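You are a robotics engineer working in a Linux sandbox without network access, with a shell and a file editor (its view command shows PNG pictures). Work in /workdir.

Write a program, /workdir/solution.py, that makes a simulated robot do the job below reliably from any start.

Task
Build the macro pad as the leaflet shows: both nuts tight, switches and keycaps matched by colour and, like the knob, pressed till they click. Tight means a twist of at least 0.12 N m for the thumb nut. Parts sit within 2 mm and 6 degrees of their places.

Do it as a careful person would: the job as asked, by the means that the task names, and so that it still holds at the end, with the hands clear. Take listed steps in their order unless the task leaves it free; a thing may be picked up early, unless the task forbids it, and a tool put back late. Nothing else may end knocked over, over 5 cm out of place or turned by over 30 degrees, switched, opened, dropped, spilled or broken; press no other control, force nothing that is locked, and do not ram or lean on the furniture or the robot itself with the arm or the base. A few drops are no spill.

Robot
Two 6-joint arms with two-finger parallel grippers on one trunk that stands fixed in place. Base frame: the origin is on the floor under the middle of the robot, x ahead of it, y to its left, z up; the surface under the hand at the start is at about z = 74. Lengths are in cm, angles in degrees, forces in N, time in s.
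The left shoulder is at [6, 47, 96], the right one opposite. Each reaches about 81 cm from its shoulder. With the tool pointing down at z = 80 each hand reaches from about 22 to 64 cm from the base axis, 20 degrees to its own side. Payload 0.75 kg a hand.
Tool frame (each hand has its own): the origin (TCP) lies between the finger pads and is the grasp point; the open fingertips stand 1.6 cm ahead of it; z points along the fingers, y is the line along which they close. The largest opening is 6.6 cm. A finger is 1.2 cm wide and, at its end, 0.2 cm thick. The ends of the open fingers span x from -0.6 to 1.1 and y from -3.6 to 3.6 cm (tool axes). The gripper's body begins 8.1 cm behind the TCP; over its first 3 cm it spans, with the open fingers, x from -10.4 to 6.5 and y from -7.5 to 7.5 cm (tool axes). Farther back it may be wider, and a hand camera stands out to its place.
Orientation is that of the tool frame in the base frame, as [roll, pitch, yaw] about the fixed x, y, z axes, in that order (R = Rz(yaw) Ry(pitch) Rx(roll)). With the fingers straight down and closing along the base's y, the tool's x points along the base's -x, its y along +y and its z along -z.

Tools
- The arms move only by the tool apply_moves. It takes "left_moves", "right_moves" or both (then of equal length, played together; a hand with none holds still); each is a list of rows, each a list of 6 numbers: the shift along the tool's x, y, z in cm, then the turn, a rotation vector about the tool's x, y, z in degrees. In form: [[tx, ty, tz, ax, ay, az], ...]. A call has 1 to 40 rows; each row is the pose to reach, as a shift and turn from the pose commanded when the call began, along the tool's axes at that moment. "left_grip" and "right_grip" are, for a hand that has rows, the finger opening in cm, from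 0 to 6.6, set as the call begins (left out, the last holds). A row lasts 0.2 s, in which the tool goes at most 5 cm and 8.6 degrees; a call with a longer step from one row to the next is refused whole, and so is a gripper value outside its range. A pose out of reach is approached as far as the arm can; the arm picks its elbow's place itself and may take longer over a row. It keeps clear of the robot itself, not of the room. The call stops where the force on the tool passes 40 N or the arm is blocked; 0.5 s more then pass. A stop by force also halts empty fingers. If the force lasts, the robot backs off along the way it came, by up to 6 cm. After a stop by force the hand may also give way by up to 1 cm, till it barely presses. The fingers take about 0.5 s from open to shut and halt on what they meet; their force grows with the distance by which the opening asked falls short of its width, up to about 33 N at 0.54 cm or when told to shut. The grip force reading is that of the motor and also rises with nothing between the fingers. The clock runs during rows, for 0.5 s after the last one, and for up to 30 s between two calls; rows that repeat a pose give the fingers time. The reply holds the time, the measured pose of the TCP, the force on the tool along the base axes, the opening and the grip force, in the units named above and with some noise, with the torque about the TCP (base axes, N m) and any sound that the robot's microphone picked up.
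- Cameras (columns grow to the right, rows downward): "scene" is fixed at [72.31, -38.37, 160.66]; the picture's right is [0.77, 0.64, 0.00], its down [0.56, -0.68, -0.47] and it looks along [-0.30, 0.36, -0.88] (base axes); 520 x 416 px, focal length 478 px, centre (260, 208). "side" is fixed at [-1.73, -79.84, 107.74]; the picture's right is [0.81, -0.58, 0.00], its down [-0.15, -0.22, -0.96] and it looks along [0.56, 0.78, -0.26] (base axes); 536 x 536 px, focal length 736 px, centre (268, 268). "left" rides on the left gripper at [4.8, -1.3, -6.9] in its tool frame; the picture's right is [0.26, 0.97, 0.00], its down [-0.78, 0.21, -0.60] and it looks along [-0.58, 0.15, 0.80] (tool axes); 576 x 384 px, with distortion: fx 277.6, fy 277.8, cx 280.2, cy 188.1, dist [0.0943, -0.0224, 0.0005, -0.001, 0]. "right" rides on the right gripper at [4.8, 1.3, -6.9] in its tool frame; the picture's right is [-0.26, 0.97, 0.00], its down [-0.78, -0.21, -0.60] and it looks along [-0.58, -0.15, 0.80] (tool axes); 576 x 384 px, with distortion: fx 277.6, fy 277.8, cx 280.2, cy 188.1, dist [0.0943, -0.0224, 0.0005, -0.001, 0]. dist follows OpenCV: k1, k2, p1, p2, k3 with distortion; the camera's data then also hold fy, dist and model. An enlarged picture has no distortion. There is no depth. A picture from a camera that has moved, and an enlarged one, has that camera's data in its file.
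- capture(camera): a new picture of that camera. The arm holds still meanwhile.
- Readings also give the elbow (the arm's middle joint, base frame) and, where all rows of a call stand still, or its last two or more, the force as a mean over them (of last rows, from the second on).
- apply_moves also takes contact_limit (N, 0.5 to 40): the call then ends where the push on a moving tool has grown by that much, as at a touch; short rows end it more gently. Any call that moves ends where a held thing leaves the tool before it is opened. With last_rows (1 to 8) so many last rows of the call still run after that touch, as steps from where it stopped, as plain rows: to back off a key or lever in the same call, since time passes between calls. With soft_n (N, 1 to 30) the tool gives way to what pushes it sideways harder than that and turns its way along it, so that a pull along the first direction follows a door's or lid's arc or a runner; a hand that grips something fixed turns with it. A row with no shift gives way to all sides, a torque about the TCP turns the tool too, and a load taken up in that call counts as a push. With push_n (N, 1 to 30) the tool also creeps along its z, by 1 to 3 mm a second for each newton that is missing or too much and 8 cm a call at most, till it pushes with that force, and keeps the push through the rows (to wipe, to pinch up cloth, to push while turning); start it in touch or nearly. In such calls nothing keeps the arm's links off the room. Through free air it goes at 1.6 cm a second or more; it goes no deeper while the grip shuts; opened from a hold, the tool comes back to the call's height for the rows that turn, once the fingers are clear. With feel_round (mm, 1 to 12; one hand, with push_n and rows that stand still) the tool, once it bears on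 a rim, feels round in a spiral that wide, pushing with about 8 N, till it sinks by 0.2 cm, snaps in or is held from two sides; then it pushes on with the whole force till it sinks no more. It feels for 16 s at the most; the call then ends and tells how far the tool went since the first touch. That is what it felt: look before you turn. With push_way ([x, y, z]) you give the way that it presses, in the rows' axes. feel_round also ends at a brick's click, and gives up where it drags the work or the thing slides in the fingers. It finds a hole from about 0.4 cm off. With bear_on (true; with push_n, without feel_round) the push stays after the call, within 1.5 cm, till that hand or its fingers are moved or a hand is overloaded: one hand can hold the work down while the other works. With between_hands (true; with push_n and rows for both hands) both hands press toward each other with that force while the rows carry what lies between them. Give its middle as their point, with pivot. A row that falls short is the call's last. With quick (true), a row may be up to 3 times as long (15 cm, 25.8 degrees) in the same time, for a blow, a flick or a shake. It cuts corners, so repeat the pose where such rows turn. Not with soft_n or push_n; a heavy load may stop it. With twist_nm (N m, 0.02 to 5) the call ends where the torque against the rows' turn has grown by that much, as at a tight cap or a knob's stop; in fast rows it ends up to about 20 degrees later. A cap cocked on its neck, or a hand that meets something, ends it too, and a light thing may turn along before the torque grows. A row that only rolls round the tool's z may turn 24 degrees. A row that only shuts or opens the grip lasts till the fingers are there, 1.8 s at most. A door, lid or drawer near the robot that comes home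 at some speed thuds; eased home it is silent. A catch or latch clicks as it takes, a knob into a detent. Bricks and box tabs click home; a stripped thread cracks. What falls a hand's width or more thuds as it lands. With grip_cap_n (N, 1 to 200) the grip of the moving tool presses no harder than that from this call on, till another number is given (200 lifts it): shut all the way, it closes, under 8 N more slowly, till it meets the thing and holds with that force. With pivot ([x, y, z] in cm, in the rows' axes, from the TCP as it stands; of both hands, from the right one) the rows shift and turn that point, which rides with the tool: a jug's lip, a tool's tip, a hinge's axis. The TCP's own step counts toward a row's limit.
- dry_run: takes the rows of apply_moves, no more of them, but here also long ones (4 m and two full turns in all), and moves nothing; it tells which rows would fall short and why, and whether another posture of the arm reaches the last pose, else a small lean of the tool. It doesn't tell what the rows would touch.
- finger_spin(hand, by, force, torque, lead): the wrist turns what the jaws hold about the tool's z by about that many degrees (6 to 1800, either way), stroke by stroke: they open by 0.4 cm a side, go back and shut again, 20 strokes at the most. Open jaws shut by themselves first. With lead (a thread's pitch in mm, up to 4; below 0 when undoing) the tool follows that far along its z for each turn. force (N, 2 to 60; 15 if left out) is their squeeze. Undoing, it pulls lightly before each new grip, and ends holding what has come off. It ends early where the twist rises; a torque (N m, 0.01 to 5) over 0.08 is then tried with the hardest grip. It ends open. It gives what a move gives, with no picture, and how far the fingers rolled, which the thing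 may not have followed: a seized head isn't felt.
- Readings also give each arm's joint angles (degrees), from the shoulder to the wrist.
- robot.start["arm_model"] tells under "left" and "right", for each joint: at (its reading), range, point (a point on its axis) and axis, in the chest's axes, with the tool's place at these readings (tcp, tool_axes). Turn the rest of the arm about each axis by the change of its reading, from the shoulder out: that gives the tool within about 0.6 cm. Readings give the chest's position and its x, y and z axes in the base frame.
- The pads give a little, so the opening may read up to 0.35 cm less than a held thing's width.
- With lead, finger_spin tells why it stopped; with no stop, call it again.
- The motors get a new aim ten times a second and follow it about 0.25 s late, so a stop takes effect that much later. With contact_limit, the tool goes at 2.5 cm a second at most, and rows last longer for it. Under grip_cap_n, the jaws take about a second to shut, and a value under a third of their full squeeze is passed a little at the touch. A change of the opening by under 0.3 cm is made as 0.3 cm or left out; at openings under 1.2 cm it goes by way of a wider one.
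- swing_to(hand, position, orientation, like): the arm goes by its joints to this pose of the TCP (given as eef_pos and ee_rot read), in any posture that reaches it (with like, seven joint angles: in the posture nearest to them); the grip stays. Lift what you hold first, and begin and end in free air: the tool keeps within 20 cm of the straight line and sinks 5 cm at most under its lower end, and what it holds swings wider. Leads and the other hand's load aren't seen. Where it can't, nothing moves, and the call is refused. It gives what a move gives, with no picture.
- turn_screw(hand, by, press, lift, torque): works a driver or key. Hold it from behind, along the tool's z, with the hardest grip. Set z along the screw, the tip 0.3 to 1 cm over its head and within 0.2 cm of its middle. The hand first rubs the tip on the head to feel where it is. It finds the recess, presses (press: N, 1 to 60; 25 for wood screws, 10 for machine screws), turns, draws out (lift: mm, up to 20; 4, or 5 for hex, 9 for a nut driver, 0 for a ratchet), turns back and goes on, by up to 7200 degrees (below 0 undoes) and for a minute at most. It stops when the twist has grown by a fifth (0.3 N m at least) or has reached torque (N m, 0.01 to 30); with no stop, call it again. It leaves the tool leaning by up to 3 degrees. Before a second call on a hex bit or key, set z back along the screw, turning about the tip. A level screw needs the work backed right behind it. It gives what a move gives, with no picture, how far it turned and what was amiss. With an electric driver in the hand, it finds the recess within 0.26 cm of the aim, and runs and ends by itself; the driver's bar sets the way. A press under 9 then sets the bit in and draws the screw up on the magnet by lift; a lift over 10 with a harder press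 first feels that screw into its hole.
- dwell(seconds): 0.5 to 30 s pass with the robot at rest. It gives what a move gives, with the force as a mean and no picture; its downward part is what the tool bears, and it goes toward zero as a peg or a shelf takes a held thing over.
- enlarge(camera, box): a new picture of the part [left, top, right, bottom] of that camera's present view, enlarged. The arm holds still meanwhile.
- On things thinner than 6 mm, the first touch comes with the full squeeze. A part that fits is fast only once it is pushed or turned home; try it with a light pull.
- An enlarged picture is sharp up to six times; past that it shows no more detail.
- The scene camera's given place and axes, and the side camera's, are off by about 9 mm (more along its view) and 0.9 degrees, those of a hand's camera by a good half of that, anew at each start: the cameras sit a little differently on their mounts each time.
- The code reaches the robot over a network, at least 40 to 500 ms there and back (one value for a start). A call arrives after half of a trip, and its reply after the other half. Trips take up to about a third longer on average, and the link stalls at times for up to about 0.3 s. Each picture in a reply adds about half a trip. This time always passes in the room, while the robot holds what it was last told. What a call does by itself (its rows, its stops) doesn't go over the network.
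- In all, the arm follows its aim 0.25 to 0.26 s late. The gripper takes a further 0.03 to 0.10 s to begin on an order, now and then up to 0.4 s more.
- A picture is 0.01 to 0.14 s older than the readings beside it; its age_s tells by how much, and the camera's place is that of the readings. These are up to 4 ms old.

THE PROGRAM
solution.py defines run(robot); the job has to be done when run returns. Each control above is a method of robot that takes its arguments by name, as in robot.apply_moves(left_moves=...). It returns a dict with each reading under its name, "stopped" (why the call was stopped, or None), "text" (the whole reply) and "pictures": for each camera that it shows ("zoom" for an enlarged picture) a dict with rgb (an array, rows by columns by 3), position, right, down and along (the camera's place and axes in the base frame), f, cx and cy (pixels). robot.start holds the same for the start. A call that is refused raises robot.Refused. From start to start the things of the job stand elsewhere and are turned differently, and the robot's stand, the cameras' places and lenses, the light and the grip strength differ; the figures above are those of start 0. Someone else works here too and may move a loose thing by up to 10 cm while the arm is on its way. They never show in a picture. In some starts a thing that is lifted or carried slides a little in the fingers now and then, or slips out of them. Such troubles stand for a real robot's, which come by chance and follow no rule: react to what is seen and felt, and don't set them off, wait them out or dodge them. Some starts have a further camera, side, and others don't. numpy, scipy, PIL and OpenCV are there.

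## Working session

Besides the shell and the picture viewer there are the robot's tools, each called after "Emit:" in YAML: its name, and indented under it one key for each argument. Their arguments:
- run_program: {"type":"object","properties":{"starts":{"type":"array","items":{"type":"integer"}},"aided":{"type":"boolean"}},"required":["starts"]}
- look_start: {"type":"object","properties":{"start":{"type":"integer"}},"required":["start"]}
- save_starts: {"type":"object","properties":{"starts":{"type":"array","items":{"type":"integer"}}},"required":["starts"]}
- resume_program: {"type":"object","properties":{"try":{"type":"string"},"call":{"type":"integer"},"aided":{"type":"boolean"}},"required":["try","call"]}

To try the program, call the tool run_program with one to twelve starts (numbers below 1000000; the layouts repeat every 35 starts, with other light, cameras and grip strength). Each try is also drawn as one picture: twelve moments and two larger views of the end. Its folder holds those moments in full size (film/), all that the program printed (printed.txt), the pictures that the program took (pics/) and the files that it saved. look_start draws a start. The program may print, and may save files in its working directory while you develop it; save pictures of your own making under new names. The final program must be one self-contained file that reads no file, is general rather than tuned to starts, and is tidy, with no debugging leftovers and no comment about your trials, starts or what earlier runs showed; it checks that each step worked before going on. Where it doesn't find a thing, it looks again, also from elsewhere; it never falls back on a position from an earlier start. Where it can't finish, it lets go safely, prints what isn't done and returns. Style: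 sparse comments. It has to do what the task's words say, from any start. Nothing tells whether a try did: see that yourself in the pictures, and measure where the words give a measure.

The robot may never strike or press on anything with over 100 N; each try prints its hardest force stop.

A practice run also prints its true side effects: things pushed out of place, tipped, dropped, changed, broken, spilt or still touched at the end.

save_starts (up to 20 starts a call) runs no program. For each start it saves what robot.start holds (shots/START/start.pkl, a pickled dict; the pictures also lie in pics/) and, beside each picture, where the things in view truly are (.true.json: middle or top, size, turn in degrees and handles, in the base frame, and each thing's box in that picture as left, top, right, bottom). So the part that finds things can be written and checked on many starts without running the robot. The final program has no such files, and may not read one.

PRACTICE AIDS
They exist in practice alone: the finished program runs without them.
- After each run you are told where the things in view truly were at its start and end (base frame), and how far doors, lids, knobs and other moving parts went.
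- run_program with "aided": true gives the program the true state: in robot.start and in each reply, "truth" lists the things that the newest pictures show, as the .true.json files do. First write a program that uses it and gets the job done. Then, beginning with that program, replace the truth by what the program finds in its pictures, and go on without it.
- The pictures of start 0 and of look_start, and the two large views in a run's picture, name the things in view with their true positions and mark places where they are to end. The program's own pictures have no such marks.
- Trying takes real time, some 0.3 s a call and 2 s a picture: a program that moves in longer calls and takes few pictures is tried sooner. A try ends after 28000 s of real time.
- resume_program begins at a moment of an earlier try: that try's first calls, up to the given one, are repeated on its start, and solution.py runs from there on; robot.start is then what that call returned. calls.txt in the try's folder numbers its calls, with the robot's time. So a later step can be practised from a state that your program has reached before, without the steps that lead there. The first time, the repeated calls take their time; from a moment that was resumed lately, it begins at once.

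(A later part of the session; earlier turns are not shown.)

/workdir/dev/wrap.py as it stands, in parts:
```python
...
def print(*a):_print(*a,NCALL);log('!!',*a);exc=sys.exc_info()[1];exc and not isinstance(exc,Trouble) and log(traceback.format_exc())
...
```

Emit:
run_program:
  starts: [70,76,78,79,77,82,83,84,87,88,94,98]

```text
start 70: the program ran to its end; ended at 2194 s after 1289 calls; force stops 0; side effects: none; picture: runs/039_start70/film.png
truly, at the start (base frame, cm): macro pad case middle [53.7, -0.1, 75.6], turned -90.0 degrees; circuit board middle [40.5, 14.5, 76.4], turned -151.0 degrees; switch plate middle [49.5, 21.2, 75.5], turned -79.0 degrees; thumb nut middle [38.1, -16.1, 74.5], turned 19.0 degrees; thumb nut middle [44.8, 3.1, 74.5], turned -123.0 degrees; pad switch middle [36.9, -4.0, 74.8], turned 94.0 degrees; pad switch middle [33.4, -11.2, 74.8], turned -12.0 degrees; pad switch middle [37.4, -19.8, 74.8], turned 108.0 degrees; pad switch middle [28.1, -28.8, 74.8], turned 131.0 degrees; pad switch middle [46.0, -18.9, 74.8], turned -119.0 degrees; pad switch middle [38.4, -11.8, 74.8], turned -106.0 degrees; pad switch middle [42.9, -22.5, 74.8], turned -66.0 degrees; pad keycap middle [43.6, -8.2, 74.6], turned -169.0 degrees; pad keycap middle [53.5, -17.5, 74.6], turned -151.0 degrees; pad keycap middle [49.8, -24.3, 74.6], turned -92.0 degrees; pad keycap middle [51.7, -28.2, 74.6], turned -98.0 degrees
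truly, at the end (base frame, cm): macro pad case middle [32.1, 5.6, 75.6], turned -29.0 degrees; circuit board middle [32.2, 5.8, 76.5], turned -29.0 degrees; switch plate middle [32.0, 5.6, 76.0], turned -29.0 degrees; thumb nut middle [26.5, 8.7, 76.8], turned 44.0 degrees; thumb nut middle [37.6, 2.5, 76.8], turned -139.0 degrees; pad switch middle [27.9, 6.1, 76.6], turned 61.0 degrees; pad switch middle [29.4, 8.9, 76.6], turned -29.0 degrees; pad switch middle [34.7, 2.3, 76.6], turned 151.0 degrees; pad switch middle [30.1, 4.8, 76.6], turned 151.0 degrees; pad switch middle [34.0, 6.3, 76.6], turned -119.0 degrees; pad switch middle [32.4, 3.5, 76.6], turned -119.0 degrees; pad switch middle [31.7, 7.6, 76.6], turned -29.0 degrees; pad keycap middle [32.4, 3.5, 77.5], turned -119.0 degrees; pad keycap middle [34.0, 6.3, 77.5], turned -120.0 degrees; pad keycap middle [30.1, 4.8, 77.5], turned -29.0 degrees; pad keycap middle [29.4, 8.9, 77.5], turned -29.0 degrees
end cpu 63 real 2382 [1289]

start 76: the program ran to its end; ended at 3464 s after 1778 calls; force stops 0; side effects: none; picture: runs/039_start76/film.png
truly, at the start (base frame, cm): macro pad case middle [54.9, 13.4, 75.6], turned -105.0 degrees; circuit board middle [40.5, 3.4, 75.3], turned 0.0 degrees; switch plate middle [48.9, 33.9, 75.5], turned -70.0 degrees; thumb nut middle [38.8, 20.1, 74.5], turned 65.0 degrees; thumb nut middle [43.8, 10.5, 74.5], turned -8.0 degrees; pad switch middle [27.9, 3.6, 74.8], turned 44.0 degrees; pad switch middle [32.1, 1.6, 74.8], turned 101.0 degrees; pad switch middle [27.5, -1.1, 74.8], turned 49.0 degrees; pad switch middle [45.6, -12.5, 74.8], turned 19.0 degrees; pad switch middle [43.0, -2.2, 74.8], turned -89.0 degrees; pad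 switch middle [50.3, -4.1, 74.8], turned -76.0 degrees; pad switch middle [50.9, -9.5, 74.8], turned -88.0 degrees; pad keycap middle [53.1, 1.6, 74.6], turned -45.0 degrees; pad keycap middle [49.2, 1.8, 74.6], turned -67.0 degrees; pad keycap middle [45.8, -7.8, 74.6], turned 142.0 degrees; pad keycap middle [46.8, -21.9, 74.6], turned 85.0 degrees
truly, at the end (base frame, cm): macro pad case middle [47.2, 15.3, 75.6], turned -154.0 degrees; circuit board middle [47.3, 15.0, 76.5], turned -154.0 degrees; switch plate middle [47.2, 15.3, 76.0], turned -154.0 degrees; thumb nut middle [41.5, 12.4, 76.8], turned 64.0 degrees; thumb nut middle [52.9, 18.1, 76.8], turned 3.0 degrees; pad switch middle [27.9, 3.6, 74.8], turned 44.0 degrees; pad switch middle [49.0, -1.2, 74.7], turned 13.0 degrees; pad switch middle [27.5, -1.1, 74.8], turned 49.0 degrees; pad switch middle [45.6, -12.5, 74.8], turned 19.0 degrees; pad switch middle [46.7, 13.3, 76.6], turned -154.0 degrees; pad switch middle [50.3, -4.1, 74.8], turned -76.0 degrees; pad switch middle [49.0, 14.4, 76.6], turned -64.0 degrees; pad keycap middle [53.1, 1.6, 74.6], turned -45.0 degrees; pad keycap middle [49.2, 1.8, 74.6], turned -67.0 degrees; pad keycap middle [45.8, -7.8, 74.6], turned 142.0 degrees; pad keycap middle [46.8, -21.9, 74.6], turned 85.0 degrees
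the board: stopped in row 5 (left hand): the held thing left the tool; the commanded pose is now the  [125]
the red switch: stopped in row 13 (left hand): the held thing left the tool; the commanded pose is now the [548]
the red switch: no red switch is to be found [806]
the red switch: no red switch is to be found [1048]
the red switch: no red switch is to be found [1290]
the red switch: no red switch is to be found [1532]
the red switch: no red switch is to be found [1774]
FAILED the red switch [1774]
end cpu 162 real 3124 [1778]

start 78: the program ran to its end; ended at 2145 s after 1279 calls; force stops 0; side effects: none; picture: runs/039_start78/film.png
truly, at the start (base frame, cm): macro pad case middle [48.8, 15.9, 75.6], turned -104.0 degrees; circuit board middle [37.0, 16.1, 75.9], turned -99.0 degrees; switch plate middle [44.7, 34.0, 75.5], turned -88.0 degrees; thumb nut middle [35.2, 21.2, 74.5], turned 47.0 degrees; thumb nut middle [35.2, 3.7, 74.5], turned -76.0 degrees; pad switch middle [40.5, 2.1, 74.8], turned -111.0 degrees; pad switch middle [23.1, -1.7, 74.8], turned -13.0 degrees; pad switch middle [37.3, -12.6, 74.8], turned 3.0 degrees; pad switch middle [31.9, -17.5, 74.8], turned 0.0 degrees; pad switch middle [40.7, 7.7, 74.8], turned -70.0 degrees; pad switch middle [37.5, -2.5, 74.8], turned -91.0 degrees; pad switch middle [42.4, -2.6, 74.8], turned -47.0 degrees; pad keycap middle [46.9, -0.6, 74.6], turned 139.0 degrees; pad keycap middle [42.3, -9.2, 74.6], turned -87.0 degrees; pad keycap middle [51.2, -11.1, 74.6], turned -108.0 degrees; pad keycap middle [54.7, -22.5, 74.6], turned 151.0 degrees
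truly, at the end (base frame, cm): macro pad case middle [47.4, 16.5, 75.6], turned -95.0 degrees; circuit board middle [47.7, 16.4, 76.5], turned -95.0 degrees; switch plate middle [47.4, 16.4, 76.0], turned -95.0 degrees; thumb nut middle [46.8, 10.1, 76.8], turned 39.0 degrees; thumb nut middle [47.9, 22.9, 76.8], turned -60.0 degrees; pad switch middle [46.1, 20.5, 76.6], turned 176.0 degrees; pad switch middle [49.3, 20.2, 76.6], turned 176.0 degrees; pad switch middle [45.5, 12.7, 76.6], turned -5.0 degrees; pad switch middle [45.9, 17.9, 76.6], turned -95.0 degrees; pad switch middle [48.9, 15.0, 76.6], turned -95.0 degrees; pad switch middle [45.7, 15.3, 76.6], turned -5.0 degrees; pad switch middle [49.1, 17.6, 76.6], turned -95.0 degrees; pad keycap middle [45.7, 15.3, 77.5], turned 85.0 degrees; pad keycap middle [48.9, 15.0, 77.5], turned -95.0 degrees; pad keycap middle [45.9, 17.9, 77.5], turned 175.0 degrees; pad keycap middle [49.3, 20.2, 77.5], turned -5.0 degrees
end cpu 64 real 2466 [1279]

start 79: the program ran to its end; ended at 2849 s after 1414 calls; force stops 0; side effects: none; picture: runs/039_start79/film.png
truly, at the start (base frame, cm): macro pad case middle [45.2, 9.4, 75.6], turned -93.0 degrees; circuit board middle [29.7, 7.2, 75.3], turned 111.0 degrees; switch plate middle [51.9, 28.8, 75.5], turned -85.0 degrees; thumb nut middle [35.1, 24.6, 74.5], turned 125.0 degrees; thumb nut middle [36.5, 17.4, 74.5], turned 55.0 degrees; pad switch middle [42.6, -1.8, 74.8], turned -7.0 degrees; pad switch middle [38.7, -9.7, 74.8], turned -99.0 degrees; pad switch middle [23.9, -6.4, 74.8], turned -143.0 degrees; pad switch middle [25.1, -11.7, 74.8], turned 126.0 degrees; pad switch middle [55.6, -3.4, 74.8], turned -6.0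 degrees; pad switch middle [33.6, -7.6, 74.8], turned -77.0 degrees; pad switch middle [39.1, -17.5, 74.8], turned 7.0 degrees; pad keycap middle [38.0, 0.7, 74.6], turned 42.0 degrees; pad keycap middle [50.1, -3.8, 74.6], turned 90.0 degrees; pad keycap middle [44.6, -16.3, 74.6], turned -110.0 degrees; pad keycap middle [54.9, -22.8, 74.6], turned -71.0 degrees
truly, at the end (base frame, cm): macro pad case middle [42.0, 10.4, 75.6], turned -116.0 degrees; circuit board middle [42.3, 10.2, 76.5], turned -116.0 degrees; switch plate middle [42.1, 10.3, 76.0], turned -116.0 degrees; thumb nut middle [39.2, 4.6, 76.8], turned 42.0 degrees; thumb nut middle [44.8, 16.2, 76.8], turned 40.0 degrees; pad switch middle [42.3, 14.6, 76.6], turned -116.0 degrees; pad switch middle [45.2, 13.2, 76.6], turned 153.0 degrees; pad switch middle [38.9, 7.5, 76.6], turned 64.0 degrees; pad switch middle [41.2, 12.2, 76.6], turned 64.0 degrees; pad switch middle [42.9, 8.5, 76.6], turned -26.0 degrees; pad switch middle [40.0, 9.9, 76.6], turned -116.0 degrees; pad switch middle [44.1, 10.8, 76.6], turned -26.0 degrees; pad keycap middle [40.0, 9.9, 77.5], turned -26.0 degrees; pad keycap middle [42.9, 8.5, 77.5], turned 64.0 degrees; pad keycap middle [41.2, 12.2, 77.5], turned 154.0 degrees; pad keycap middle [45.2, 13.2, 77.5], turned -116.0 degrees
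the purple switch: the purple switch does not enter its place [823]
end cpu 63 real 3162 [1414]

start 77: the program ran to its end; ended at 2701 s after 1612 calls; force stops 0; side effects: none; picture: runs/039_start77/film.png
truly, at the start (base frame, cm): macro pad case middle [52.7, 7.8, 75.6], turned -95.0 degrees; circuit board middle [40.5, 16.4, 75.3], turned 23.0 degrees; switch plate middle [53.3, 30.8, 75.5], turned -81.0 degrees; thumb nut middle [43.8, 2.7, 74.5], turned 91.0 degrees; thumb nut middle [44.4, -3.2, 74.5], turned -28.0 degrees; pad switch middle [38.0, 2.9, 74.8], turned 93.0 degrees; pad switch middle [40.7, -4.8, 74.8], turned -2.0 degrees; pad switch middle [34.3, -5.9, 74.8], turned -89.0 degrees; pad switch middle [39.8, -28.3, 74.8], turned 158.0 degrees; pad switch middle [59.3, 4.6, 74.8], turned -67.0 degrees; pad switch middle [50.0, -3.9, 74.8], turned -92.0 degrees; pad switch middle [41.9, -8.6, 74.8], turned -42.0 degrees; pad keycap middle [46.5, -9.1, 74.6], turned -78.0 degrees; pad keycap middle [53.4, -7.7, 74.6], turned -55.0 degrees; pad keycap middle [47.8, -18.0, 74.6], turned -113.0 degrees; pad keycap middle [56.0, -15.9, 74.6], turned 26.0 degrees
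truly, at the end (base frame, cm): macro pad case middle [37.8, 6.6, 75.6], turned -155.0 degrees; circuit board middle [37.9, 6.4, 76.5], turned -155.0 degrees; switch plate middle [37.8, 6.6, 76.0], turned -155.0 degrees; thumb nut middle [32.0, 3.9, 76.8], turned 113.0 degrees; thumb nut middle [43.6, 9.3, 76.8], turned -5.0 degrees; pad switch middle [40.6, 9.7, 76.6], turned -155.0 degrees; pad switch middle [42.0, 6.8, 76.6], turned 25.0 degrees; pad switch middle [33.5, 6.4, 76.6], turned -65.0 degrees; pad switch middle [38.3, 8.6, 76.6], turned -155.0 degrees; pad switch middle [37.2, 4.6, 76.6], turned 25.0 degrees; pad switch middle [35.9, 7.5, 76.6], turned 25.0 degrees; pad switch middle [39.6, 5.7, 76.6], turned 25.0 degrees; pad keycap middle [35.9, 7.5, 77.5], turned 25.0 degrees; pad keycap middle [37.2, 4.6, 77.5], turned 115.0 degrees; pad keycap middle [38.3, 8.6, 77.5], turned -65.0 degrees; pad keycap middle [42.0, 6.8, 77.5], turned -155.0 degrees
the green cap: the right hand cannot reach [34.4 15.6 76.3] [1452]
end cpu 89 real 2940 [1612]

start 82: the program ran to its end; ended at 2234 s after 1290 calls; force stops 0; side effects: none; picture: runs/039_start82/film.png
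truly, at the start (base frame, cm): macro pad case middle [53.8, 10.6, 75.6], turned 90.0 degrees; circuit board middle [37.2, 24.4, 75.3], turned -135.0 degrees; switch plate middle [56.3, 28.5, 75.5], turned -90.0 degrees; thumb nut middle [47.1, 7.4, 74.5], turned 124.0 degrees; thumb nut middle [38.2, 6.8, 74.5], turned 93.0 degrees; pad switch middle [41.9, 9.0, 74.8], turned -131.0 degrees; pad switch middle [31.3, -5.1, 74.8], turned -96.0 degrees; pad switch middle [44.4, -8.5, 74.8], turned 69.0 degrees; pad switch middle [39.5, -22.5, 74.8], turned -38.0 degrees; pad switch middle [38.9, -1.5, 74.8], turned -156.0 degrees; pad switch middle [43.3, -13.5, 74.8], turned -103.0 degrees; pad switch middle [46.0, -20.5, 74.8], turned -144.0 degrees; pad keycap middle [51.7, -1.0, 74.6], turned -70.0 degrees; pad keycap middle [51.5, -7.1, 74.6], turned -104.0 degrees; pad keycap middle [54.8, -16.2, 74.6], turned -125.0 degrees; pad keycap middle [60.9, -18.4, 74.6], turned -119.0 degrees
truly, at the end (base frame, cm): macro pad case middle [44.7, 12.4, 75.6], turned 25.0 degrees; circuit board middle [44.6, 12.7, 76.5], turned 25.0 degrees; switch plate middle [44.7, 12.5, 76.0], turned 25.0 degrees; thumb nut middle [50.5, 15.1, 76.8], turned 124.0 degrees; thumb nut middle [38.9, 9.7, 76.8], turned 64.0 degrees; pad switch middle [41.8, 9.4, 76.6], turned -65.0 degrees; pad switch middle [40.5, 12.3, 76.6], turned 25.0 degrees; pad switch middle [48.9, 12.6, 76.6], turned 115.0 degrees; pad switch middle [44.2, 10.5, 76.6], turned 25.0 degrees; pad switch middle [45.2, 14.5, 76.6], turned -65.0 degrees; pad switch middle [46.6, 11.6, 76.6], turned -65.0 degrees; pad switch middle [42.9, 13.4, 76.6], turned -65.0 degrees; pad keycap middle [46.6, 11.6, 77.5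], turned 24.0 degrees; pad keycap middle [45.2, 14.5, 77.5], turned -65.0 degrees; pad keycap middle [44.2, 10.5, 77.5], turned -66.0 degrees; pad keycap middle [40.5, 12.3, 77.5], turned 25.0 degrees
end cpu 62 real 2504 [1290]

start 83: the program ran to its end; ended at 2162 s after 1319 calls; force stops 0; side effects: none; picture: runs/039_start83/film.png
truly, at the start (base frame, cm): macro pad case middle [52.6, 12.8, 75.6], turned -85.0 degrees; circuit board middle [38.4, 23.9, 75.3], turned -78.0 degrees; switch plate middle [54.0, 33.0, 75.5], turned -97.0 degrees; thumb nut middle [44.0, 11.3, 74.5], turned -20.0 degrees; thumb nut middle [32.4, 15.2, 74.5], turned -146.0 degrees; pad switch middle [36.6, 12.9, 74.8], turned -159.0 degrees; pad switch middle [41.2, -2.5, 74.8], turned -18.0 degrees; pad switch middle [40.6, -14.2, 74.8], turned -87.0 degrees; pad switch middle [37.8, -9.0, 74.8], turned -62.0 degrees; pad switch middle [35.9, 5.5, 74.8], turned -1.0 degrees; pad switch middle [41.0, 3.4, 74.8], turned 109.0 degrees; pad switch middle [46.6, -14.6, 74.8], turned -40.0 degrees; pad keycap middle [53.9, -0.7, 74.6], turned 152.0 degrees; pad keycap middle [53.2, -5.5, 74.6], turned -109.0 degrees; pad keycap middle [49.0, -0.7, 74.6], turned -116.0 degrees; pad keycap middle [55.6, -20.4, 74.6], turned -146.0 degrees
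truly, at the end (base frame, cm): macro pad case middle [47.6, 15.4, 75.6], turned -127.0 degrees; circuit board middle [47.9, 15.2, 76.5], turned -127.0 degrees; switch plate middle [47.6, 15.4, 76.0], turned -127.0 degrees; thumb nut middle [51.5, 20.5, 76.8], turned -45.0 degrees; thumb nut middle [43.8, 10.3, 76.8], turned -133.0 degrees; pad switch middle [48.7, 19.4, 76.6], turned -37.0 degrees; pad switch middle [51.2, 17.5, 76.6], turned 53.0 degrees; pad switch middle [44.0, 13.2, 76.6], turned -127.0 degrees; pad switch middle [47.1, 17.4, 76.6], turned 53.0 degrees; pad switch middle [48.1, 13.4, 76.6], turned -37.0 degrees; pad switch middle [45.5, 15.3, 76.6], turned 53.0 degrees; pad switch middle [49.7, 15.4, 76.6], turned 53.0 degrees; pad keycap middle [45.5, 15.3, 77.5], turned 142.0 degrees; pad keycap middle [48.1, 13.4, 77.5], turned 143.0 degrees; pad keycap middle [47.1, 17.4, 77.5], turned -37.0 degrees; pad keycap middle [51.2, 17.5, 77.5], turned -37.0 degrees
end cpu 67 real 2441 [1319]

start 84: the program ran to its end; ended at 2369 s after 1250 calls; force stops 0; side effects: none; picture: runs/039_start84/film.png
truly, at the start (base frame, cm): macro pad case middle [46.0, 13.3, 75.6], turned -88.0 degrees; circuit board middle [36.8, 39.6, 76.2], turned -107.0 degrees; switch plate middle [50.5, 37.7, 75.5], turned -92.0 degrees; thumb nut middle [38.6, 23.7, 74.5], turned 144.0 degrees; thumb nut middle [34.6, 13.4, 74.5], turned -116.0 degrees; pad switch middle [27.6, 10.8, 74.8], turned 132.0 degrees; pad switch middle [30.1, 3.1, 74.8], turned -26.0 degrees; pad switch middle [38.5, 4.6, 74.8], turned 167.0 degrees; pad switch middle [24.4, -11.8, 74.8], turned -12.0 degrees; pad switch middle [40.6, 0.0, 74.8], turned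 -9.0 degrees; pad switch middle [56.1, 1.1, 74.8], turned -78.0 degrees; pad switch middle [39.9, -6.6, 74.8], turned -85.0 degrees; pad keycap middle [56.8, 5.6, 74.6], turned -99.0 degrees; pad keycap middle [47.4, -4.1, 74.6], turned -61.0 degrees; pad keycap middle [53.4, -8.7, 74.6], turned -123.0 degrees; pad keycap middle [38.4, -14.6, 74.6], turned -92.0 degrees
truly, at the end (base frame, cm): macro pad case middle [44.7, 14.0, 75.6], turned -101.0 degrees; circuit board middle [45.0, 13.8, 76.5], turned -101.0 degrees; switch plate middle [44.7, 13.9, 76.0], turned -101.0 degrees; thumb nut middle [43.5, 7.7, 76.8], turned 126.0 degrees; thumb nut middle [45.9, 20.2, 76.8], turned -112.0 degrees; pad switch middle [42.4, 10.4, 76.6], turned 169.0 degrees; pad switch middle [46.1, 12.3, 76.6], turned -101.0 degrees; pad switch middle [42.9, 12.9, 76.6], turned -101.0 degrees; pad switch middle [46.6, 14.8, 76.6], turned 169.0 degrees; pad keycap middle [42.9, 12.9, 77.5], turned 169.0 degrees; pad keycap middle [46.1, 12.3, 77.5], turned -102.0 degrees; pad keycap middle [43.4, 15.5, 77.5], turned 169.0 degrees; pad keycap middle [47.1, 17.4, 77.5], turned 169.0 degrees; pad keycap middle [46.6, 14.8, 77.5], turned 169.0 degrees; pad keycap middle [42.4, 10.4, 77.5], turned 169.0 degrees; pad keycap middle [43.9, 18.0, 77.5], turned 169.0 degrees
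end cpu 60 real 2658 [1250]

start 87: the program ran to its end; ended at 2517 s after 1498 calls; force stops 0; side effects: none; picture: runs/039_start87/film.png
truly, at the start (base frame, cm): macro pad case middle [44.8, 10.6, 75.6], turned -178.0 degrees; circuit board middle [29.7, 34.5, 76.0], turned 179.0 degrees; switch plate middle [46.6, 30.0, 75.5], turned -87.0 degrees; thumb nut middle [37.8, 19.0, 74.5], turned 174.0 degrees; thumb nut middle [30.1, 2.7, 74.5], turned -150.0 degrees; pad switch middle [34.4, 1.2, 74.8], turned 142.0 degrees; pad switch middle [23.3, 4.4, 74.8], turned -22.0 degrees; pad switch middle [31.7, -2.7, 74.8], turned -88.0 degrees; pad switch middle [31.5, -15.8, 74.8], turned -119.0 degrees; pad switch middle [39.8, 1.5, 74.8], turned -39.0 degrees; pad switch middle [47.3, 3.4, 74.8], turned 29.0 degrees; pad switch middle [39.5, -4.9, 74.8], turned -87.0 degrees; pad keycap middle [43.7, -2.9, 74.6], turned -161.0 degrees; pad keycap middle [53.3, 2.8, 74.6], turned -73.0 degrees; pad keycap middle [45.9, -12.6, 74.6], turned 113.0 degrees; pad keycap middle [38.3, -12.2, 74.6], turned 89.0 degrees
truly, at the end (base frame, cm): macro pad case middle [43.3, 13.2, 75.6], turned -162.0 degrees; circuit board middle [43.4, 12.9, 76.5], turned -162.0 degrees; switch plate middle [43.3, 13.2, 76.0], turned -162.0 degrees; thumb nut middle [37.2, 11.2, 76.8], turned 170.0 degrees; thumb nut middle [49.4, 15.1, 76.8], turned -136.0 degrees; pad switch middle [46.5, 15.9, 76.6], turned -162.0 degrees; pad switch middle [47.5, 12.8, 76.6], turned 19.0 degrees; pad switch middle [39.1, 13.5, 76.6], turned 18.0 degrees; pad switch middle [44.0, 15.1, 76.6], turned -72.0 degrees; pad switch middle [42.5, 11.2, 76.6], turned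 18.0 degrees; pad switch middle [41.5, 14.3, 76.6], turned 18.0 degrees; pad switch middle [45.0, 12.0, 76.6], turned -72.0 degrees; pad keycap middle [41.5, 14.3, 77.5], turned -72.0 degrees; pad keycap middle [42.5, 11.2, 77.5], turned 18.0 degrees; pad keycap middle [44.0, 15.1, 77.5], turned -160.0 degrees; pad keycap middle [47.5, 12.8, 77.5], turned 109.0 degrees
the plate: the plate does not lie flat in its place [154]
the blue switch: the blue switch does not enter its place [781]
the blue switch: the blue switch does not enter its place [884]
end cpu 71 real 2947 [1498]

start 88: the program ran to its end; ended at 3171 s after 1633 calls; force stops 0; side effects: none; picture: runs/039_start88/film.png
truly, at the start (base frame, cm): macro pad case middle [43.6, 20.0, 75.6], turned -93.0 degrees; circuit board middle [31.3, 21.2, 75.3], turned -143.0 degrees; switch plate middle [52.6, 41.4, 75.5], turned -77.0 degrees; thumb nut middle [29.5, 13.6, 74.5], turned 1.0 degrees; thumb nut middle [34.5, 9.7, 74.5], turned -13.0 degrees; pad switch middle [39.5, 3.9, 74.8], turned 99.0 degrees; pad switch middle [32.8, 4.2, 74.8], turned -87.0 degrees; pad switch middle [44.8, -9.8, 74.8], turned 55.0 degrees; pad switch middle [32.8, -3.8, 74.8], turned 104.0 degrees; pad switch middle [38.8, 9.3, 74.8], turned -114.0 degrees; pad switch middle [41.9, -4.3, 74.8], turned -87.0 degrees; pad switch middle [53.4, 6.5, 74.8], turned 75.0 degrees; pad keycap middle [48.3, 6.2, 74.6], turned -113.0 degrees; pad keycap middle [49.9, -0.9, 74.6], turned -55.0 degrees; pad keycap middle [58.3, -7.8, 74.6], turned -72.0 degrees; pad keycap middle [37.6, -2.5, 74.6], turned -72.0 degrees
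truly, at the end (base frame, cm): macro pad case middle [43.4, 20.1, 75.6], turned -93.0 degrees; circuit board middle [43.7, 20.0, 76.5], turned -93.0 degrees; switch plate middle [43.4, 20.0, 76.0], turned -93.0 degrees; thumb nut middle [43.7, 26.5, 76.8], turned 21.0 degrees; thumb nut middle [43.0, 13.7, 76.8], turned 7.0 degrees; pad switch middle [39.5, 3.9, 74.8], turned 99.0 degrees; pad switch middle [32.8, 4.2, 74.8], turned -87.0 degrees; pad switch middle [44.8, -9.8, 74.8], turned 55.0 degrees; pad switch middle [32.8, -3.8, 74.8], turned 104.0 degrees; pad switch middle [44.9, 18.6, 76.6], turned 177.0 degrees; pad switch middle [41.9, -4.3, 74.8], turned -87.0 degrees; pad switch middle [43.3, 17.0, 77.1], turned -42.0 degrees; pad keycap middle [48.3, 6.2, 74.6], turned -113.0 degrees; pad keycap middle [49.9, -0.9, 74.6], turned -55.0 degrees; pad keycap middle [58.3, -7.8, 74.6], turned -72.0 degrees; pad keycap middle [37.6, -2.5, 74.6], turned -72.0 degrees
the orange switch: stopped in row 12 (left hand): the held thing left the tool; the commanded pose is now the [407]
the orange switch: no orange switch is to be found [661]
the orange switch: no orange switch is to be found [903]
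the orange switch: no orange switch is to be found [1145]
the orange switch: no orange switch is to be found [1387]
the orange switch: no orange switch is to be found [1629]
FAILED the orange switch [1629]
end cpu 147 real 2843 [1633]

start 94: the program ran to its end; ended at 2326 s after 1409 calls; force stops 0; side effects: none; picture: runs/039_start94/film.png
truly, at the start (base frame, cm): macro pad case middle [45.1, 3.3, 75.6], turned -114.0 degrees; circuit board middle [29.2, 7.9, 76.0], turned 64.0 degrees; switch plate middle [50.8, 24.9, 75.5], turned -71.0 degrees; thumb nut middle [30.9, 7.1, 74.5], turned -163.0 degrees; thumb nut middle [30.2, -2.9, 74.5], turned 83.0 degrees; pad switch middle [25.6, -2.5, 74.8], turned 68.0 degrees; pad switch middle [33.8, -16.8, 74.8], turned -76.0 degrees; pad switch middle [40.1, -23.8, 74.8], turned 66.0 degrees; pad switch middle [26.2, -13.2, 74.8], turned -146.0 degrees; pad switch middle [42.1, -11.8, 74.8], turned -70.0 degrees; pad switch middle [33.1, -7.2, 74.8], turned -70.0 degrees; pad switch middle [37.3, -19.7, 74.8], turned -103.0 degrees; pad keycap middle [48.8, -9.0, 74.6], turned 32.0 degrees; pad keycap middle [45.5, -16.1, 74.6], turned -97.0 degrees; pad keycap middle [53.9, -24.3, 74.6], turned -89.0 degrees; pad keycap middle [44.8, -28.3, 74.6], turned 150.0 degrees
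truly, at the end (base frame, cm): macro pad case middle [37.8, 9.2, 75.6], turned -176.0 degrees; circuit board middle [37.9, 9.0, 76.5], turned -176.0 degrees; switch plate middle [37.8, 9.2, 76.0], turned -176.0 degrees; thumb nut middle [31.4, 8.8, 76.8], turned -33.0 degrees; thumb nut middle [44.2, 9.7, 76.8], turned 101.0 degrees; pad switch middle [41.6, 11.1, 76.6], turned -176.0 degrees; pad switch middle [41.8, 7.9, 76.6], turned 4.0 degrees; pad switch middle [33.8, 10.6, 76.6], turned -176.0 degrees; pad switch middle [39.0, 10.9, 76.6], turned 4.0 degrees; pad switch middle [36.7, 7.6, 76.6], turned 4.0 degrees; pad switch middle [36.4, 10.8, 76.6], turned 5.0 degrees; pad switch middle [39.2, 7.7, 76.6], turned -86.0 degrees; pad keycap middle [36.4, 10.8, 77.5], turned -176.0 degrees; pad keycap middle [36.7, 7.6, 77.5], turned -86.0 degrees; pad keycap middle [39.0, 10.9, 77.5], turned -86.0 degrees; pad keycap middle [41.8, 7.9, 77.5], turned -176.0 degrees
end cpu 82 real 2579 [1409]

start 98: the program ran to its end; ended at 3040 s after 1901 calls; force stops 0; side effects: none; picture: runs/039_start98/film.png
truly, at the start (base frame, cm): macro pad case middle [53.1, 15.3, 75.6], turned -88.0 degrees; circuit board middle [40.2, 14.0, 76.1], turned 151.0 degrees; switch plate middle [43.5, 33.9, 75.5], turned -85.0 degrees; thumb nut middle [54.5, 28.0, 74.5], turned 21.0 degrees; pad switch middle [44.1, 6.1, 74.8], turned 105.0 degrees; pad switch middle [34.5, -4.1, 74.8], turned -123.0 degrees; pad switch middle [44.0, -7.0, 74.8], turned -110.0 degrees; pad switch middle [41.2, -12.0, 74.8], turned -62.0 degrees; pad switch middle [43.2, -0.8, 74.8], turned -63.0 degrees; pad switch middle [57.2, 3.0, 74.8], turned -1.0 degrees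; pad switch middle [51.0, -6.5, 74.8], turned -54.0 degrees; pad keycap middle [48.6, 4.5, 74.6], turned -148.0 degrees; pad keycap middle [48.8, -11.1, 74.6], turned 43.0 degrees; pad keycap middle [53.1, 0.0, 74.6], turned -111.0 degrees; pad keycap middle [48.8, -16.8, 74.6], turned 137.0 degrees; pad keycap middle [60.6, 11.2, 74.6], turned -108.0 degrees
truly, at the end (base frame, cm): macro pad case middle [49.4, 16.7, 75.6], turned -116.0 degrees; circuit board middle [49.6, 16.5, 76.5], turned -116.0 degrees; switch plate middle [49.3, 16.7, 76.0], turned -116.0 degrees; thumb nut middle [52.2, 22.5, 76.8], turned 6.0 degrees; thumb nut middle [46.6, 11.0, 76.8], turned -147.0 degrees; pad switch middle [49.6, 20.9, 76.6], turned 63.0 degrees; pad switch middle [52.5, 19.5, 76.6], turned 154.0 degrees; pad switch middle [46.2, 13.9, 76.6], turned 154.0 degrees; pad switch middle [48.5, 18.6, 76.6], turned -116.0 degrees; pad switch middle [50.2, 14.8, 76.6], turned -116.0 degrees; pad switch middle [47.3, 16.2, 76.6], turned -116.0 degrees; pad switch middle [51.3, 17.1, 76.6], turned -116.0 degrees; pad keycap middle [47.3, 16.2, 77.5], turned 153.0 degrees; pad keycap middle [50.2, 14.8, 77.5], turned -26.0 degrees; pad keycap middle [48.5, 18.6, 77.5], turned 154.0 degrees; pad keycap middle [52.5, 19.5, 77.5], turned 64.0 degrees
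the knob: the knob is not in its place [1380]
the knob: no  knob is to be found [1625]
the knob: no  knob is to be found [1867]
CAP [1901]
end cpu 105 real 3220 [1901]
```

```bash
cd /workdir; show(){ awk -v a=$2 -v b=$3 '{if($1+0>0 && $2 ~ /s$/)n=$1} n>=a && n<=b' runs/$1/log.txt | cut -c1-210; }; declare -f show > tools/show.sh; show 039_start76 530 552; echo; show 039_start88 392 410
```

```text
530 1141s l apply 2r -> [49.38, 14.5, 78.89] F[0.7, -0.3, 2.2] Tz0.0 w0.7 g0.0 
531 1143s l apply 2r -> [49.39, 14.52, 78.72] F[3.0, -2.0, 6.7] Tz0.02 w0.7 g0.0 
532 1144s l apply 2r -> [49.39, 14.52, 78.72] F[2.8, -2.3, 6.3] Tz0.01 w0.7 g0.0 
      sink 0.35 [-0.06 -0.03 -0.35] [-0.02 -0.   -0.01]
533 1146s l apply 4r -> [49.39, 14.53, 78.7] F[2.9, -1.5, 10.6] Tz0.01 w0.7 g0.1 
534 1147s l apply 4r -> [49.38, 14.54, 78.69] F[3.1, -2.4, 14.6] Tz0.01 w0.7 g0.0 
535 1149s l apply 4r -> [49.37, 14.56, 78.61] F[-2.0, 3.8, 17.7] Tz-0.01 w0.7 g0.0 heard: snap
536 1150s l apply 2r -> [49.38, 14.53, 78.63] F[3.1, -2.1, 3.0] Tz-0.02 w0.73 g1.2 
537 1152s l apply 5r -> [49.35, 14.54, 80.03] F[2.5, -1.3, -2.2] Tz-0.07 w0.7 g0.1 
<< press 
538 1155s l apply 9r grip=3.00 -> [49.18, 14.72, 81.96] F[-0.3, -0.4, -2.5] Tz-0.06 w3.02 g0.2 
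539 1155s l enlar camera=left box=[154, 27, 392, 186] 
      search pad 0.9 823 [ 0.02 -0.01  0.02  0.09 -0.01 -0.01] 
      fit pad 0.9 1372 [ 0.    0.    0.   -0.   -0.01  0.  ] 
   INSPECT switch 0.67 [-0.   -0.01 -0.05 -0.41 -0.79  0.12] clicked
<< persist True
>> persist the red switch  switch red  [1316]
>> take red switch way(left a270 l0 sl0 p1 o2.9 c0.2 None) [1317]
540 1162s l apply 26r grip=2.86 -> [32.18, 1.14, 80.58] F[0.2, -1.4, 1.9] Tz0.04 w3.02 g0.0 
541 1162s l enlar camera=left box=[195, 50, 365, 163] 
      identify switch 0.72 397 [-0.1   0.05 -0.16  0.46 -0.36 11.  ] [ 0.79 -0.12]
542 1166s l apply 11r -> [32.15, 1.23, 76.49] F[-0.4, -0.6, 1.4] Tz-0.07 w3.02 g0.1 
543 1167s l apply 2r -> [32.13, 1.34, 76.2] F[-3.2, 4.6, 1.2] Tz0.03 w3.02 g0.1 
544 1168s l apply 2r -> [32.14, 1.28, 76.08] F[-2.5, 3.5, 1.5] Tz-0.02 w3.02 g0.0 
545 1169s l apply 2r -> [32.23, 1.15, 76.07] F[-0.7, -1.0, 0.8] Tz-0.01 w3.02 g0.0 
      sink 0.07 [-0.1   0.08 -0.07] [0.17 0.18 0.  ]
546 1171s l apply 3r grip=0.00 -> [32.11, 1.25, 76.06] F[-3.0, 4.1, 1.4] Tz0.03 w1.46 g31.2 
547 1173s l apply 5r -> [32.23, 1.12, 79.02] F[1.1, -2.9, -2.3] Tz0.02 w1.46 g31.2 
<< take True
>> offer  [1329]
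548 1177s l apply 26r -> [41.22, 5.94, 81.16] F[1.9, -2.3, -0.8] Tz0.02 w0.0 g23.8 stopped in row 13 (left hand): the held thing left the tool; the commanded pose is now the
!! the red switch: stopped in row 13 (left hand): the held thing left the tool; the commanded pose is now the
>> recover [1332]
549 1178s l apply 1r -> [41.19, 5.99, 81.1] F[4.3, -5.2, -1.4] Tz0.05 w0.0 g23.8 
550 1179s l apply 2r grip=2.60 -> [41.1, 6.1, 80.99] F[3.5, -4.6, -1.1] Tz0.03 w2.6 g0.1 
551 1182s l apply 6r -> [41.03, 6.14, 83.2] F[0.4, 0.2, -3.5] Tz0.09 w2.6 g0.0 
<< recover 
552 1184s l apply 10r grip=6.60 -> [46.35, 15.32, 92.48] F[1.2, -1.2, -2.0] Tz0.09 w6.61 g0.2 

392 873s l apply 2r -> [39.54, 9.2, 76.11] F[-0.8, 1.4, 1.0] Tz0.0 w1.46 g32.9 
393 874s l apply 2r -> [39.49, 9.24, 75.92] F[-0.8, 2.3, 2.0] Tz-0.03 w1.46 g32.6 
394 876s l apply 2r -> [39.52, 9.2, 75.92] F[-3.2, 2.8, 4.8] Tz-0.07 w1.46 g33.2 
395 877s l apply 2r -> [39.57, 9.18, 75.92] F[-2.4, 1.6, 4.4] Tz-0.01 w1.46 g33.4 
396 878s l apply 2r -> [39.58, 9.17, 75.91] F[-3.2, 3.7, 6.4] Tz0.0 w1.46 g33.2 
      sink 0.19 [-0.11  0.02 -0.19] [-0.11 -0.02  0.12]
397 879s l apply 1r -> [39.59, 9.16, 75.91] F[-0.3, -0.8, 1.2] Tz-0.02 w1.46 g33.2 
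398 881s l apply 2r grip=2.81 -> [39.66, 9.24, 75.9] F[0.8, -0.4, -0.7] Tz-0.03 w2.85 g0.0 
399 883s l apply 7r -> [39.45, 10.08, 79.29] F[3.1, -4.3, -2.2] Tz-0.05 w2.85 g0.0 
<< put_down 
>> take orange switch way(left a0 l0 sl0 p1 o2.9 c0.3 None) [1053]
400 887s l apply 14r grip=2.86 -> [39.99, 8.98, 80.53] F[0.0, 1.9, 1.6] Tz-0.03 w2.85 g0.0 
401 887s l enlar camera=left box=[187, 38, 376, 164] 
      identify switch 0.74 401 [-0.06 -0.04 -0.08  0.51  0.09 12.1 ] [ 0.44 -0.73]
402 890s l apply 11r -> [39.85, 9.06, 76.49] F[1.3, -0.2, 1.5] Tz-0.08 w2.85 g0.0 
403 892s l apply 2r -> [39.78, 9.13, 76.21] F[-2.5, 2.7, 1.7] Tz0.01 w2.85 g0.1 
404 893s l apply 2r -> [39.76, 9.11, 75.94] F[-2.4, 2.5, 1.7] Tz0.04 w2.85 g0.0 
      sink 0.04 [ 0.09 -0.07 -0.04] [-0.18 -0.14  0.02]
405 895s l apply 3r grip=0.00 -> [39.82, 9.02, 75.97] F[0.9, -0.1, 4.7] Tz-0.01 w1.46 g32.6 
406 897s l apply 5r -> [39.71, 9.21, 78.62] F[0.5, -0.6, -2.5] Tz0.02 w1.46 g32.8 
<< take True
>> offer  [1063]
407 900s l apply 14r -> [45.13, 20.37, 81.27] F[1.7, -1.1, -0.6] Tz0.0 w0.0 g25.7 stopped in row 12 (left hand): the held thing left the tool; the commanded pose is now the
!! the orange switch: stopped in row 12 (left hand): the held thing left the tool; the commanded pose is now the
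>> recover [1066]
408 902s l apply 1r -> [45.12, 20.37, 81.23] F[-1.7, 2.7, 0.6] Tz-0.05 w0.0 g25.8 
409 903s l apply 2r grip=2.60 -> [45.12, 20.36, 81.21] F[-1.7, 1.1, 0.7] Tz-0.04 w2.59 g0.1 
410 905s l apply 5r -> [45.03, 20.39, 82.23] F[-0.9, 0.0, -3.0] Tz-0.01 w2.59 g0.1 
<< recover 
```

```bash
cd /workdir; . tools/show.sh; show 039_start98 1330 1385
```

```text
1330 2169s r apply 3r grip=0.00 -> [59.6, -20.55, 76.08] F[-5.9, -3.2, 2.3] Tz0.02 w1.79 g32.5 
1331 2170s r apply 5r -> [59.64, -20.49, 78.92] F[4.1, 1.0, -3.1] Tz0.04 w1.79 g32.4 
<< take True
>> put_down  [2526]
1332 2174s r apply 17r -> [36.09, 5.82, 78.97] F[-4.3, -7.0, 0.8] Tz-0.04 w1.79 g33.2 
1333 2174s r enlar camera=right box=[195, 95, 345, 195] 
      fit knob 0.65 337 [-0.04  0.02  0.04  0.29  0.3   0.32] 
1334 2176s r apply 6r -> [36.2, 5.84, 76.57] F[0.5, 1.4, 1.2] Tz-0.01 w1.79 g32.6 
1335 2177s r apply 2r -> [36.26, 5.66, 76.26] F[-2.1, -3.2, 0.8] Tz0.05 w1.79 g33.6 
1336 2178s r apply 2r -> [36.31, 5.68, 76.17] F[-3.3, -6.1, 4.9] Tz-0.08 w1.79 g32.8 
1337 2179s r apply 2r -> [36.31, 5.69, 76.17] F[-3.7, -7.3, 4.6] Tz-0.06 w1.79 g33.1 
1338 2180s r apply 2r -> [36.34, 5.76, 76.18] F[-1.3, -2.7, 3.1] Tz-0.07 w1.79 g33.3 
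1339 2182s r apply 2r -> [36.39, 5.83, 76.18] F[-0.8, -1.5, 2.8] Tz-0.05 w1.79 g33.3 
1340 2182s r apply 2r -> [36.42, 5.87, 76.18] F[0.9, 0.7, 6.4] Tz-0.08 w1.79 g32.9 
      sink 0.39 [-0.15 -0.22 -0.39] [-0.23  0.37 -0.12]
1341 2183s r apply 1r -> [36.43, 5.89, 76.19] F[2.6, 5.8, 2.8] Tz0.04 w1.79 g33.0 
1342 2185s r apply 2r grip=3.14 -> [36.48, 5.85, 76.14] F[-1.2, -3.1, 0.4] Tz0.01 w3.2 g0.0 
1343 2187s r apply 7r -> [35.98, 5.04, 79.22] F[3.9, 6.7, -1.2] Tz0.02 w3.2 g0.0 
<< put_down 
>> take knob way(left a240 l0 sl0 p1 o3.2 c0.1 None) [2545]
1344 2194s r apply 29r -> [25.66, -39.65, 98.32] F[2.4, 1.1, 0.4] Tz0.06 w3.2 g0.1 
1345 2200s l apply 25r grip=3.20 -> [36.61, 5.44, 80.84] F[1.1, -1.0, 1.1] Tz0.02 w3.31 g0.0 
1346 2200s l enlar camera=left box=[204, 17, 384, 137] 
      identify knob 0.62 291 [ 0.01  0.24  0.09 -0.13  0.44  1.47] 
1347 2203s l apply 11r -> [36.09, 6.27, 76.07] F[-2.3, 2.1, 0.4] Tz-0.06 w3.31 g0.0 
1348 2204s l apply 2r -> [36.58, 5.75, 76.24] F[-4.0, 4.5, 1.2] Tz-0.01 w3.31 g0.1 
1349 2205s l apply 2r -> [36.53, 5.94, 76.27] F[0.0, 0.6, -0.4] Tz-0.05 w3.31 g0.0 
1350 2206s l apply 2r -> [36.43, 5.98, 76.07] F[-3.7, 4.1, 0.9] Tz0.1 w3.31 g0.0 
1351 2207s l apply 2r -> [36.42, 5.99, 76.03] F[-3.6, 5.3, 2.0] Tz0.08 w3.31 g0.0 
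1352 2208s l apply 2r -> [36.4, 6.0, 75.87] F[-2.9, 4.5, 1.1] Tz-0.02 w3.31 g0.0 
      sink -0.06 [ 0.08 -0.05  0.06] [ 0.09 -0.8  -0.02]
1353 2209s l apply 3r grip=0.00 -> [36.46, 5.99, 75.85] F[-1.3, 0.2, 3.5] Tz-0.1 w1.77 g33.4 
1354 2211s l apply 5r -> [36.35, 5.98, 78.64] F[-0.4, -1.2, -3.0] Tz0.01 w1.77 g32.9 
<< take True
>> offer  [2562]
1355 2216s l apply 19r -> [48.75, 12.21, 82.91] F[-6.7, 4.5, 0.8] Tz0.1 w1.77 g33.8 
1356 2216s l enlar camera=left box=[216, 83, 376, 190] 
      fit knob 0.59 425 [-0.01 -0.02  0.07  0.02 -0.28 -0.06] 
      search knob 0.59 424 [-0.02 -0.03  0.09 -0.17 -0.33  0.1 ] 
1357 2216s l enlar camera=left box=[162, 0, 422, 173] 
      search pad 0.77 751 [-0.01  0.02  0.    0.35  0.06  0.14] 
      fit pad 0.78 1244 [ 0.    0.   -0.    0.03 -0.    0.  ] 
      EMPTY knob 0.27 [-0.04  0.02  0.26  0.49 -3.17 -0.03]
1358 2218s l apply 6r -> [48.95, 12.12, 79.99] F[1.0, -0.1, 2.3] Tz-0.05 w1.77 g32.8 
1359 2220s l apply 2r -> [48.79, 12.24, 79.99] F[-2.8, 1.6, 0.1] Tz0.08 w1.77 g33.2 
1360 2221s l apply 2r -> [48.81, 12.23, 79.77] F[-3.0, 2.3, 1.4] Tz0.0 w1.77 g33.0 
1361 2222s l apply 2r -> [48.87, 12.2, 79.62] F[-1.4, 0.5, 1.3] Tz0.02 w1.77 g33.5 
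1362 2223s l apply 2r -> [48.89, 12.19, 79.49] F[1.7, -0.3, 2.0] Tz-0.01 w1.77 g33.3 
1363 2224s l apply 2r -> [48.87, 12.23, 79.32] F[-0.2, 0.3, 1.4] Tz-0.04 w1.77 g33.3 
1364 2225s l apply 2r -> [48.89, 12.2, 79.18] F[0.5, -1.6, 1.0] Tz-0.01 w1.77 g33.0 
1365 2226s l apply 2r -> [48.88, 12.19, 79.1] F[0.6, -1.0, 1.4] Tz0.02 w1.77 g33.2 
1366 2227s l apply 2r -> [48.87, 12.2, 78.99] F[0.7, -0.8, 0.8] Tz-0.03 w1.77 g32.6 
1367 2228s l apply 2r -> [48.9, 12.18, 78.91] F[0.3, 0.4, 1.5] Tz0.02 w1.77 g33.1 
1368 2229s l apply 2r -> [48.79, 12.27, 78.62] F[-2.5, 3.1, 1.8] Tz-0.02 w1.77 g32.6 
1369 2230s l apply 2r -> [48.81, 12.26, 78.38] F[-2.6, 1.9, 1.3] Tz0.03 w1.77 g33.7 
1370 2231s l apply 2r -> [48.92, 12.19, 78.37] F[-4.4, 3.0, 4.7] Tz-0.08 w1.77 g33.1 
1371 2232s l apply 2r -> [48.93, 12.18, 78.37] F[-1.8, 2.2, 5.6] Tz0.05 w1.77 g32.7 
1372 2233s l apply 2r -> [48.94, 12.19, 78.35] F[2.4, -1.5, 7.3] Tz0.01 w1.77 g33.0 
      sink 0.11 [-0.09  0.06 -0.11] [0.32 0.26 0.03]
<< offer 
1373 2234s l apply 4r -> [48.94, 12.19, 78.34] F[-2.2, 2.0, 9.7] Tz-0.01 w1.77 g32.7 
1374 2236s l apply 4r -> [48.93, 12.19, 78.33] F[-3.9, 3.3, 13.7] Tz0.01 w1.77 g33.3 
1375 2237s l apply 4r -> [48.92, 12.2, 78.27] F[-0.5, -0.3, 16.3] Tz-0.01 w1.77 g33.1 
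1376 2238s l apply 2r -> [48.93, 12.2, 78.32] F[3.7, -3.8, 2.1] Tz0.03 w1.77 g33.5 
1377 2239s l apply 2r grip=2.72 -> [48.82, 12.27, 78.31] F[0.3, -0.1, -0.2] Tz-0.03 w2.78 g0.1 
1378 2241s l apply 7r -> [48.73, 12.31, 81.52] F[0.7, -0.1, -2.7] Tz-0.05 w2.78 g0.1 
1379 2243s l apply 6r grip=3.00 -> [48.78, 12.24, 83.25] F[0.9, 0.1, -2.4] Tz-0.01 w3.08 g0.1 
1380 2243s l enlar camera=left box=[171, 6, 412, 166] 
      search pad 0.72 839 [-0.02  0.01  0.01  0.1   0.2   0.05] 
      fit pad 0.72 1389 [-0.   -0.    0.    0.    0.01  0.01] 
   INSPECT knob 0.54 [ 0.01  0.04  0.12 -1.46 -0.37 -0.04] 
!! the knob: the knob is not in its place
>> recover [2609]
1381 2245s l apply 1r -> [48.86, 12.14, 83.52] F[2.0, -1.5, -0.6] Tz-0.05 w3.08 g0.0 
1382 2246s l apply 4r -> [48.92, 12.09, 84.22] F[-0.9, -0.6, -2.1] Tz-0.04 w3.08 g0.1 
<< recover 
1383 2250s l apply 17r grip=6.60 -> [48.18, 17.78, 92.58] F[4.7, -3.2, -0.6] Tz-0.03 w6.58 g0.0 
1384 2250s l enlar camera=left box=[130, 0, 432, 201] 
      search pad 0.68 1278 [ 0.03  0.02  0.    0.   -0.1  15.97] 
      fit pad 0.68 2127 [ 0.    0.   -0.    0.01 -0.03 -0.  ] 
1385 2255s l apply 17r grip=3.00 -> [48.94, 12.06, 83.36] F[-5.9, 4.2, 0.6] Tz0.09 w2.99 g0.0 
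```

```bash
cd /workdir; cat dev/drops.py; cat tools/mont.py; python - <<'EOF'
import re,glob,collections,numpy as np
S=collections.defaultdict(list)
for f in glob.glob('runs/039_*/log.txt'):
    for l in open(f):
        m=re.match(r'\s+(INSPECT|EMPTY) (\w+) ([\d.]+)',l)
        if m:S[m[1],m[2]].append(float(m[3]))
for k,v in sorted(S.items()):print(k,len(v),np.percentile(v,[0,2,10,50,90,98,100]).round(2))
EOF
```

```text
def scatter(job,rng,things,target=None):
    for t in things:
        try:
            if t not in job.loose:continue
            way=job.choose(t,frame((0,0,RIM)) if target else None)
            if target and way.goal is not None:
                if job.take(t,way):job.put_down(way.goal)
                way=job.choose(t,frame((0,0,RIM)))
            if not job.take(t,way):continue
            arm=way.arm
            for _ in range(200):
                if target:p=apply(job.pad.pose,(rng.uniform(-5,5),rng.uniform(-2,2),rng.uniform(6.5,8)))
                else:
                    p=np.array([rng.uniform(27,48),rng.uniform(-25,35),TABLE+rng.uniform(3.5,7)])
                    if min(o.margin(planar(p)) for o in job.things()+[job.tray])<3.5:continue
                pose=tips(p,arm.bearing(p)+rng.uniform(-60,60),rng.choice([-35,-20,0,30,45,55]) if not target else rng.choice([-15,0,20]))
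                if job.approachable(arm,pose):break
            else:continue
            job.travel(arm,pose);arm.stay(4,3);job.held=None
            job.loose.append(Thing(t.kind,flat(*p[:2]),t.colour));job.loose[-1].dropped=True
            arm.slide(lifted(arm.tool(),3))
        except Trouble as e:
            print('trouble',t,e);job.recover()
def collect(job,spots=None):
    views=job.survey(spots or SURVEYS[0]);pts=[]
    for v in views:
        for px in blobs(v):
            p=v.ground(px,TABLE+.7)
            if any(t.kind in LARGE and t.margin(planar(p))<.2 for t in job.things()) or job.printed(v,p-(0,0,.7)) or p[1]<-38:continue
            if all(norm(p-o)>1.5 for o in pts):pts.append(p)
    close=[]
    for p in sorted(pts,key=lambda p:p[1]):
        arm=job.builder if p[1]>-1 else job.helper
        for yaw in(-40,40):
            v=job.view_from_above(arm,p,16,arm.bearing(p)+yaw,width=8)
            if v:close.append((p,pack(v)))
    return [pack(v) for v in views],close
import sys,cv2,numpy as np
def mont(files,out,cols=3,scale=1.0,labels=None):
    ims=[cv2.imread(f) if isinstance(f,str) else f for f in files]
    ims=[cv2.resize(i,None,fx=scale,fy=scale,interpolation=cv2.INTER_AREA if scale<1 else cv2.INTER_CUBIC) for i in ims]
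    h=max(i.shape[0] for i in ims);w=max(i.shape[1] for i in ims)
    rows=(len(ims)+cols-1)//cols
    M=np.zeros((rows*h,cols*w,3),np.uint8)
    for k,i in enumerate(ims):
        r,c=divmod(k,cols);M[r*h:r*h+i.shape[0],c*w:c*w+i.shape[1]]=i
        l=labels[k] if labels else (files[k][-28:] if isinstance(files[k],str) else str(k))
        cv2.putText(M,l,(c*w+4,r*h+14),0,0.45,(0,255,255),1)
    cv2.imwrite(out,M)
if __name__=='__main__':
    mont(sys.argv[4:],sys.argv[1],int(sys.argv[2]),float(sys.argv[3]))
('EMPTY', 'cap') 70 [0.44 0.44 0.48 0.56 0.64 0.66 0.68]
('EMPTY', 'knob') 11 [0.19 0.19 0.19 0.25 0.27 0.3  0.31]
('EMPTY', 'nut') 25 [0.07 0.07 0.08 0.14 0.18 0.19 0.2 ]
('EMPTY', 'switch') 84 [0.29 0.32 0.37 0.44 0.52 0.54 0.55]
('INSPECT', 'board') 13 [0.31 0.43 0.82 0.87 0.91 0.93 0.93]
('INSPECT', 'cap') 95 [0.4  0.59 0.63 0.7  0.8  0.83 0.86]
('INSPECT', 'knob') 17 [0.52 0.52 0.53 0.69 0.71 0.74 0.75]
('INSPECT', 'nut') 97 [0.72 0.73 0.76 0.8  0.84 0.87 0.89]
('INSPECT', 'plate') 13 [0.42 0.54 0.93 0.96 0.97 0.98 0.98]
('INSPECT', 'stem') 95 [0.01 0.01 0.03 0.12 0.16 0.17 0.87]
('INSPECT', 'switch') 159 [0.49 0.52 0.59 0.69 0.76 0.79 0.8 ]
```

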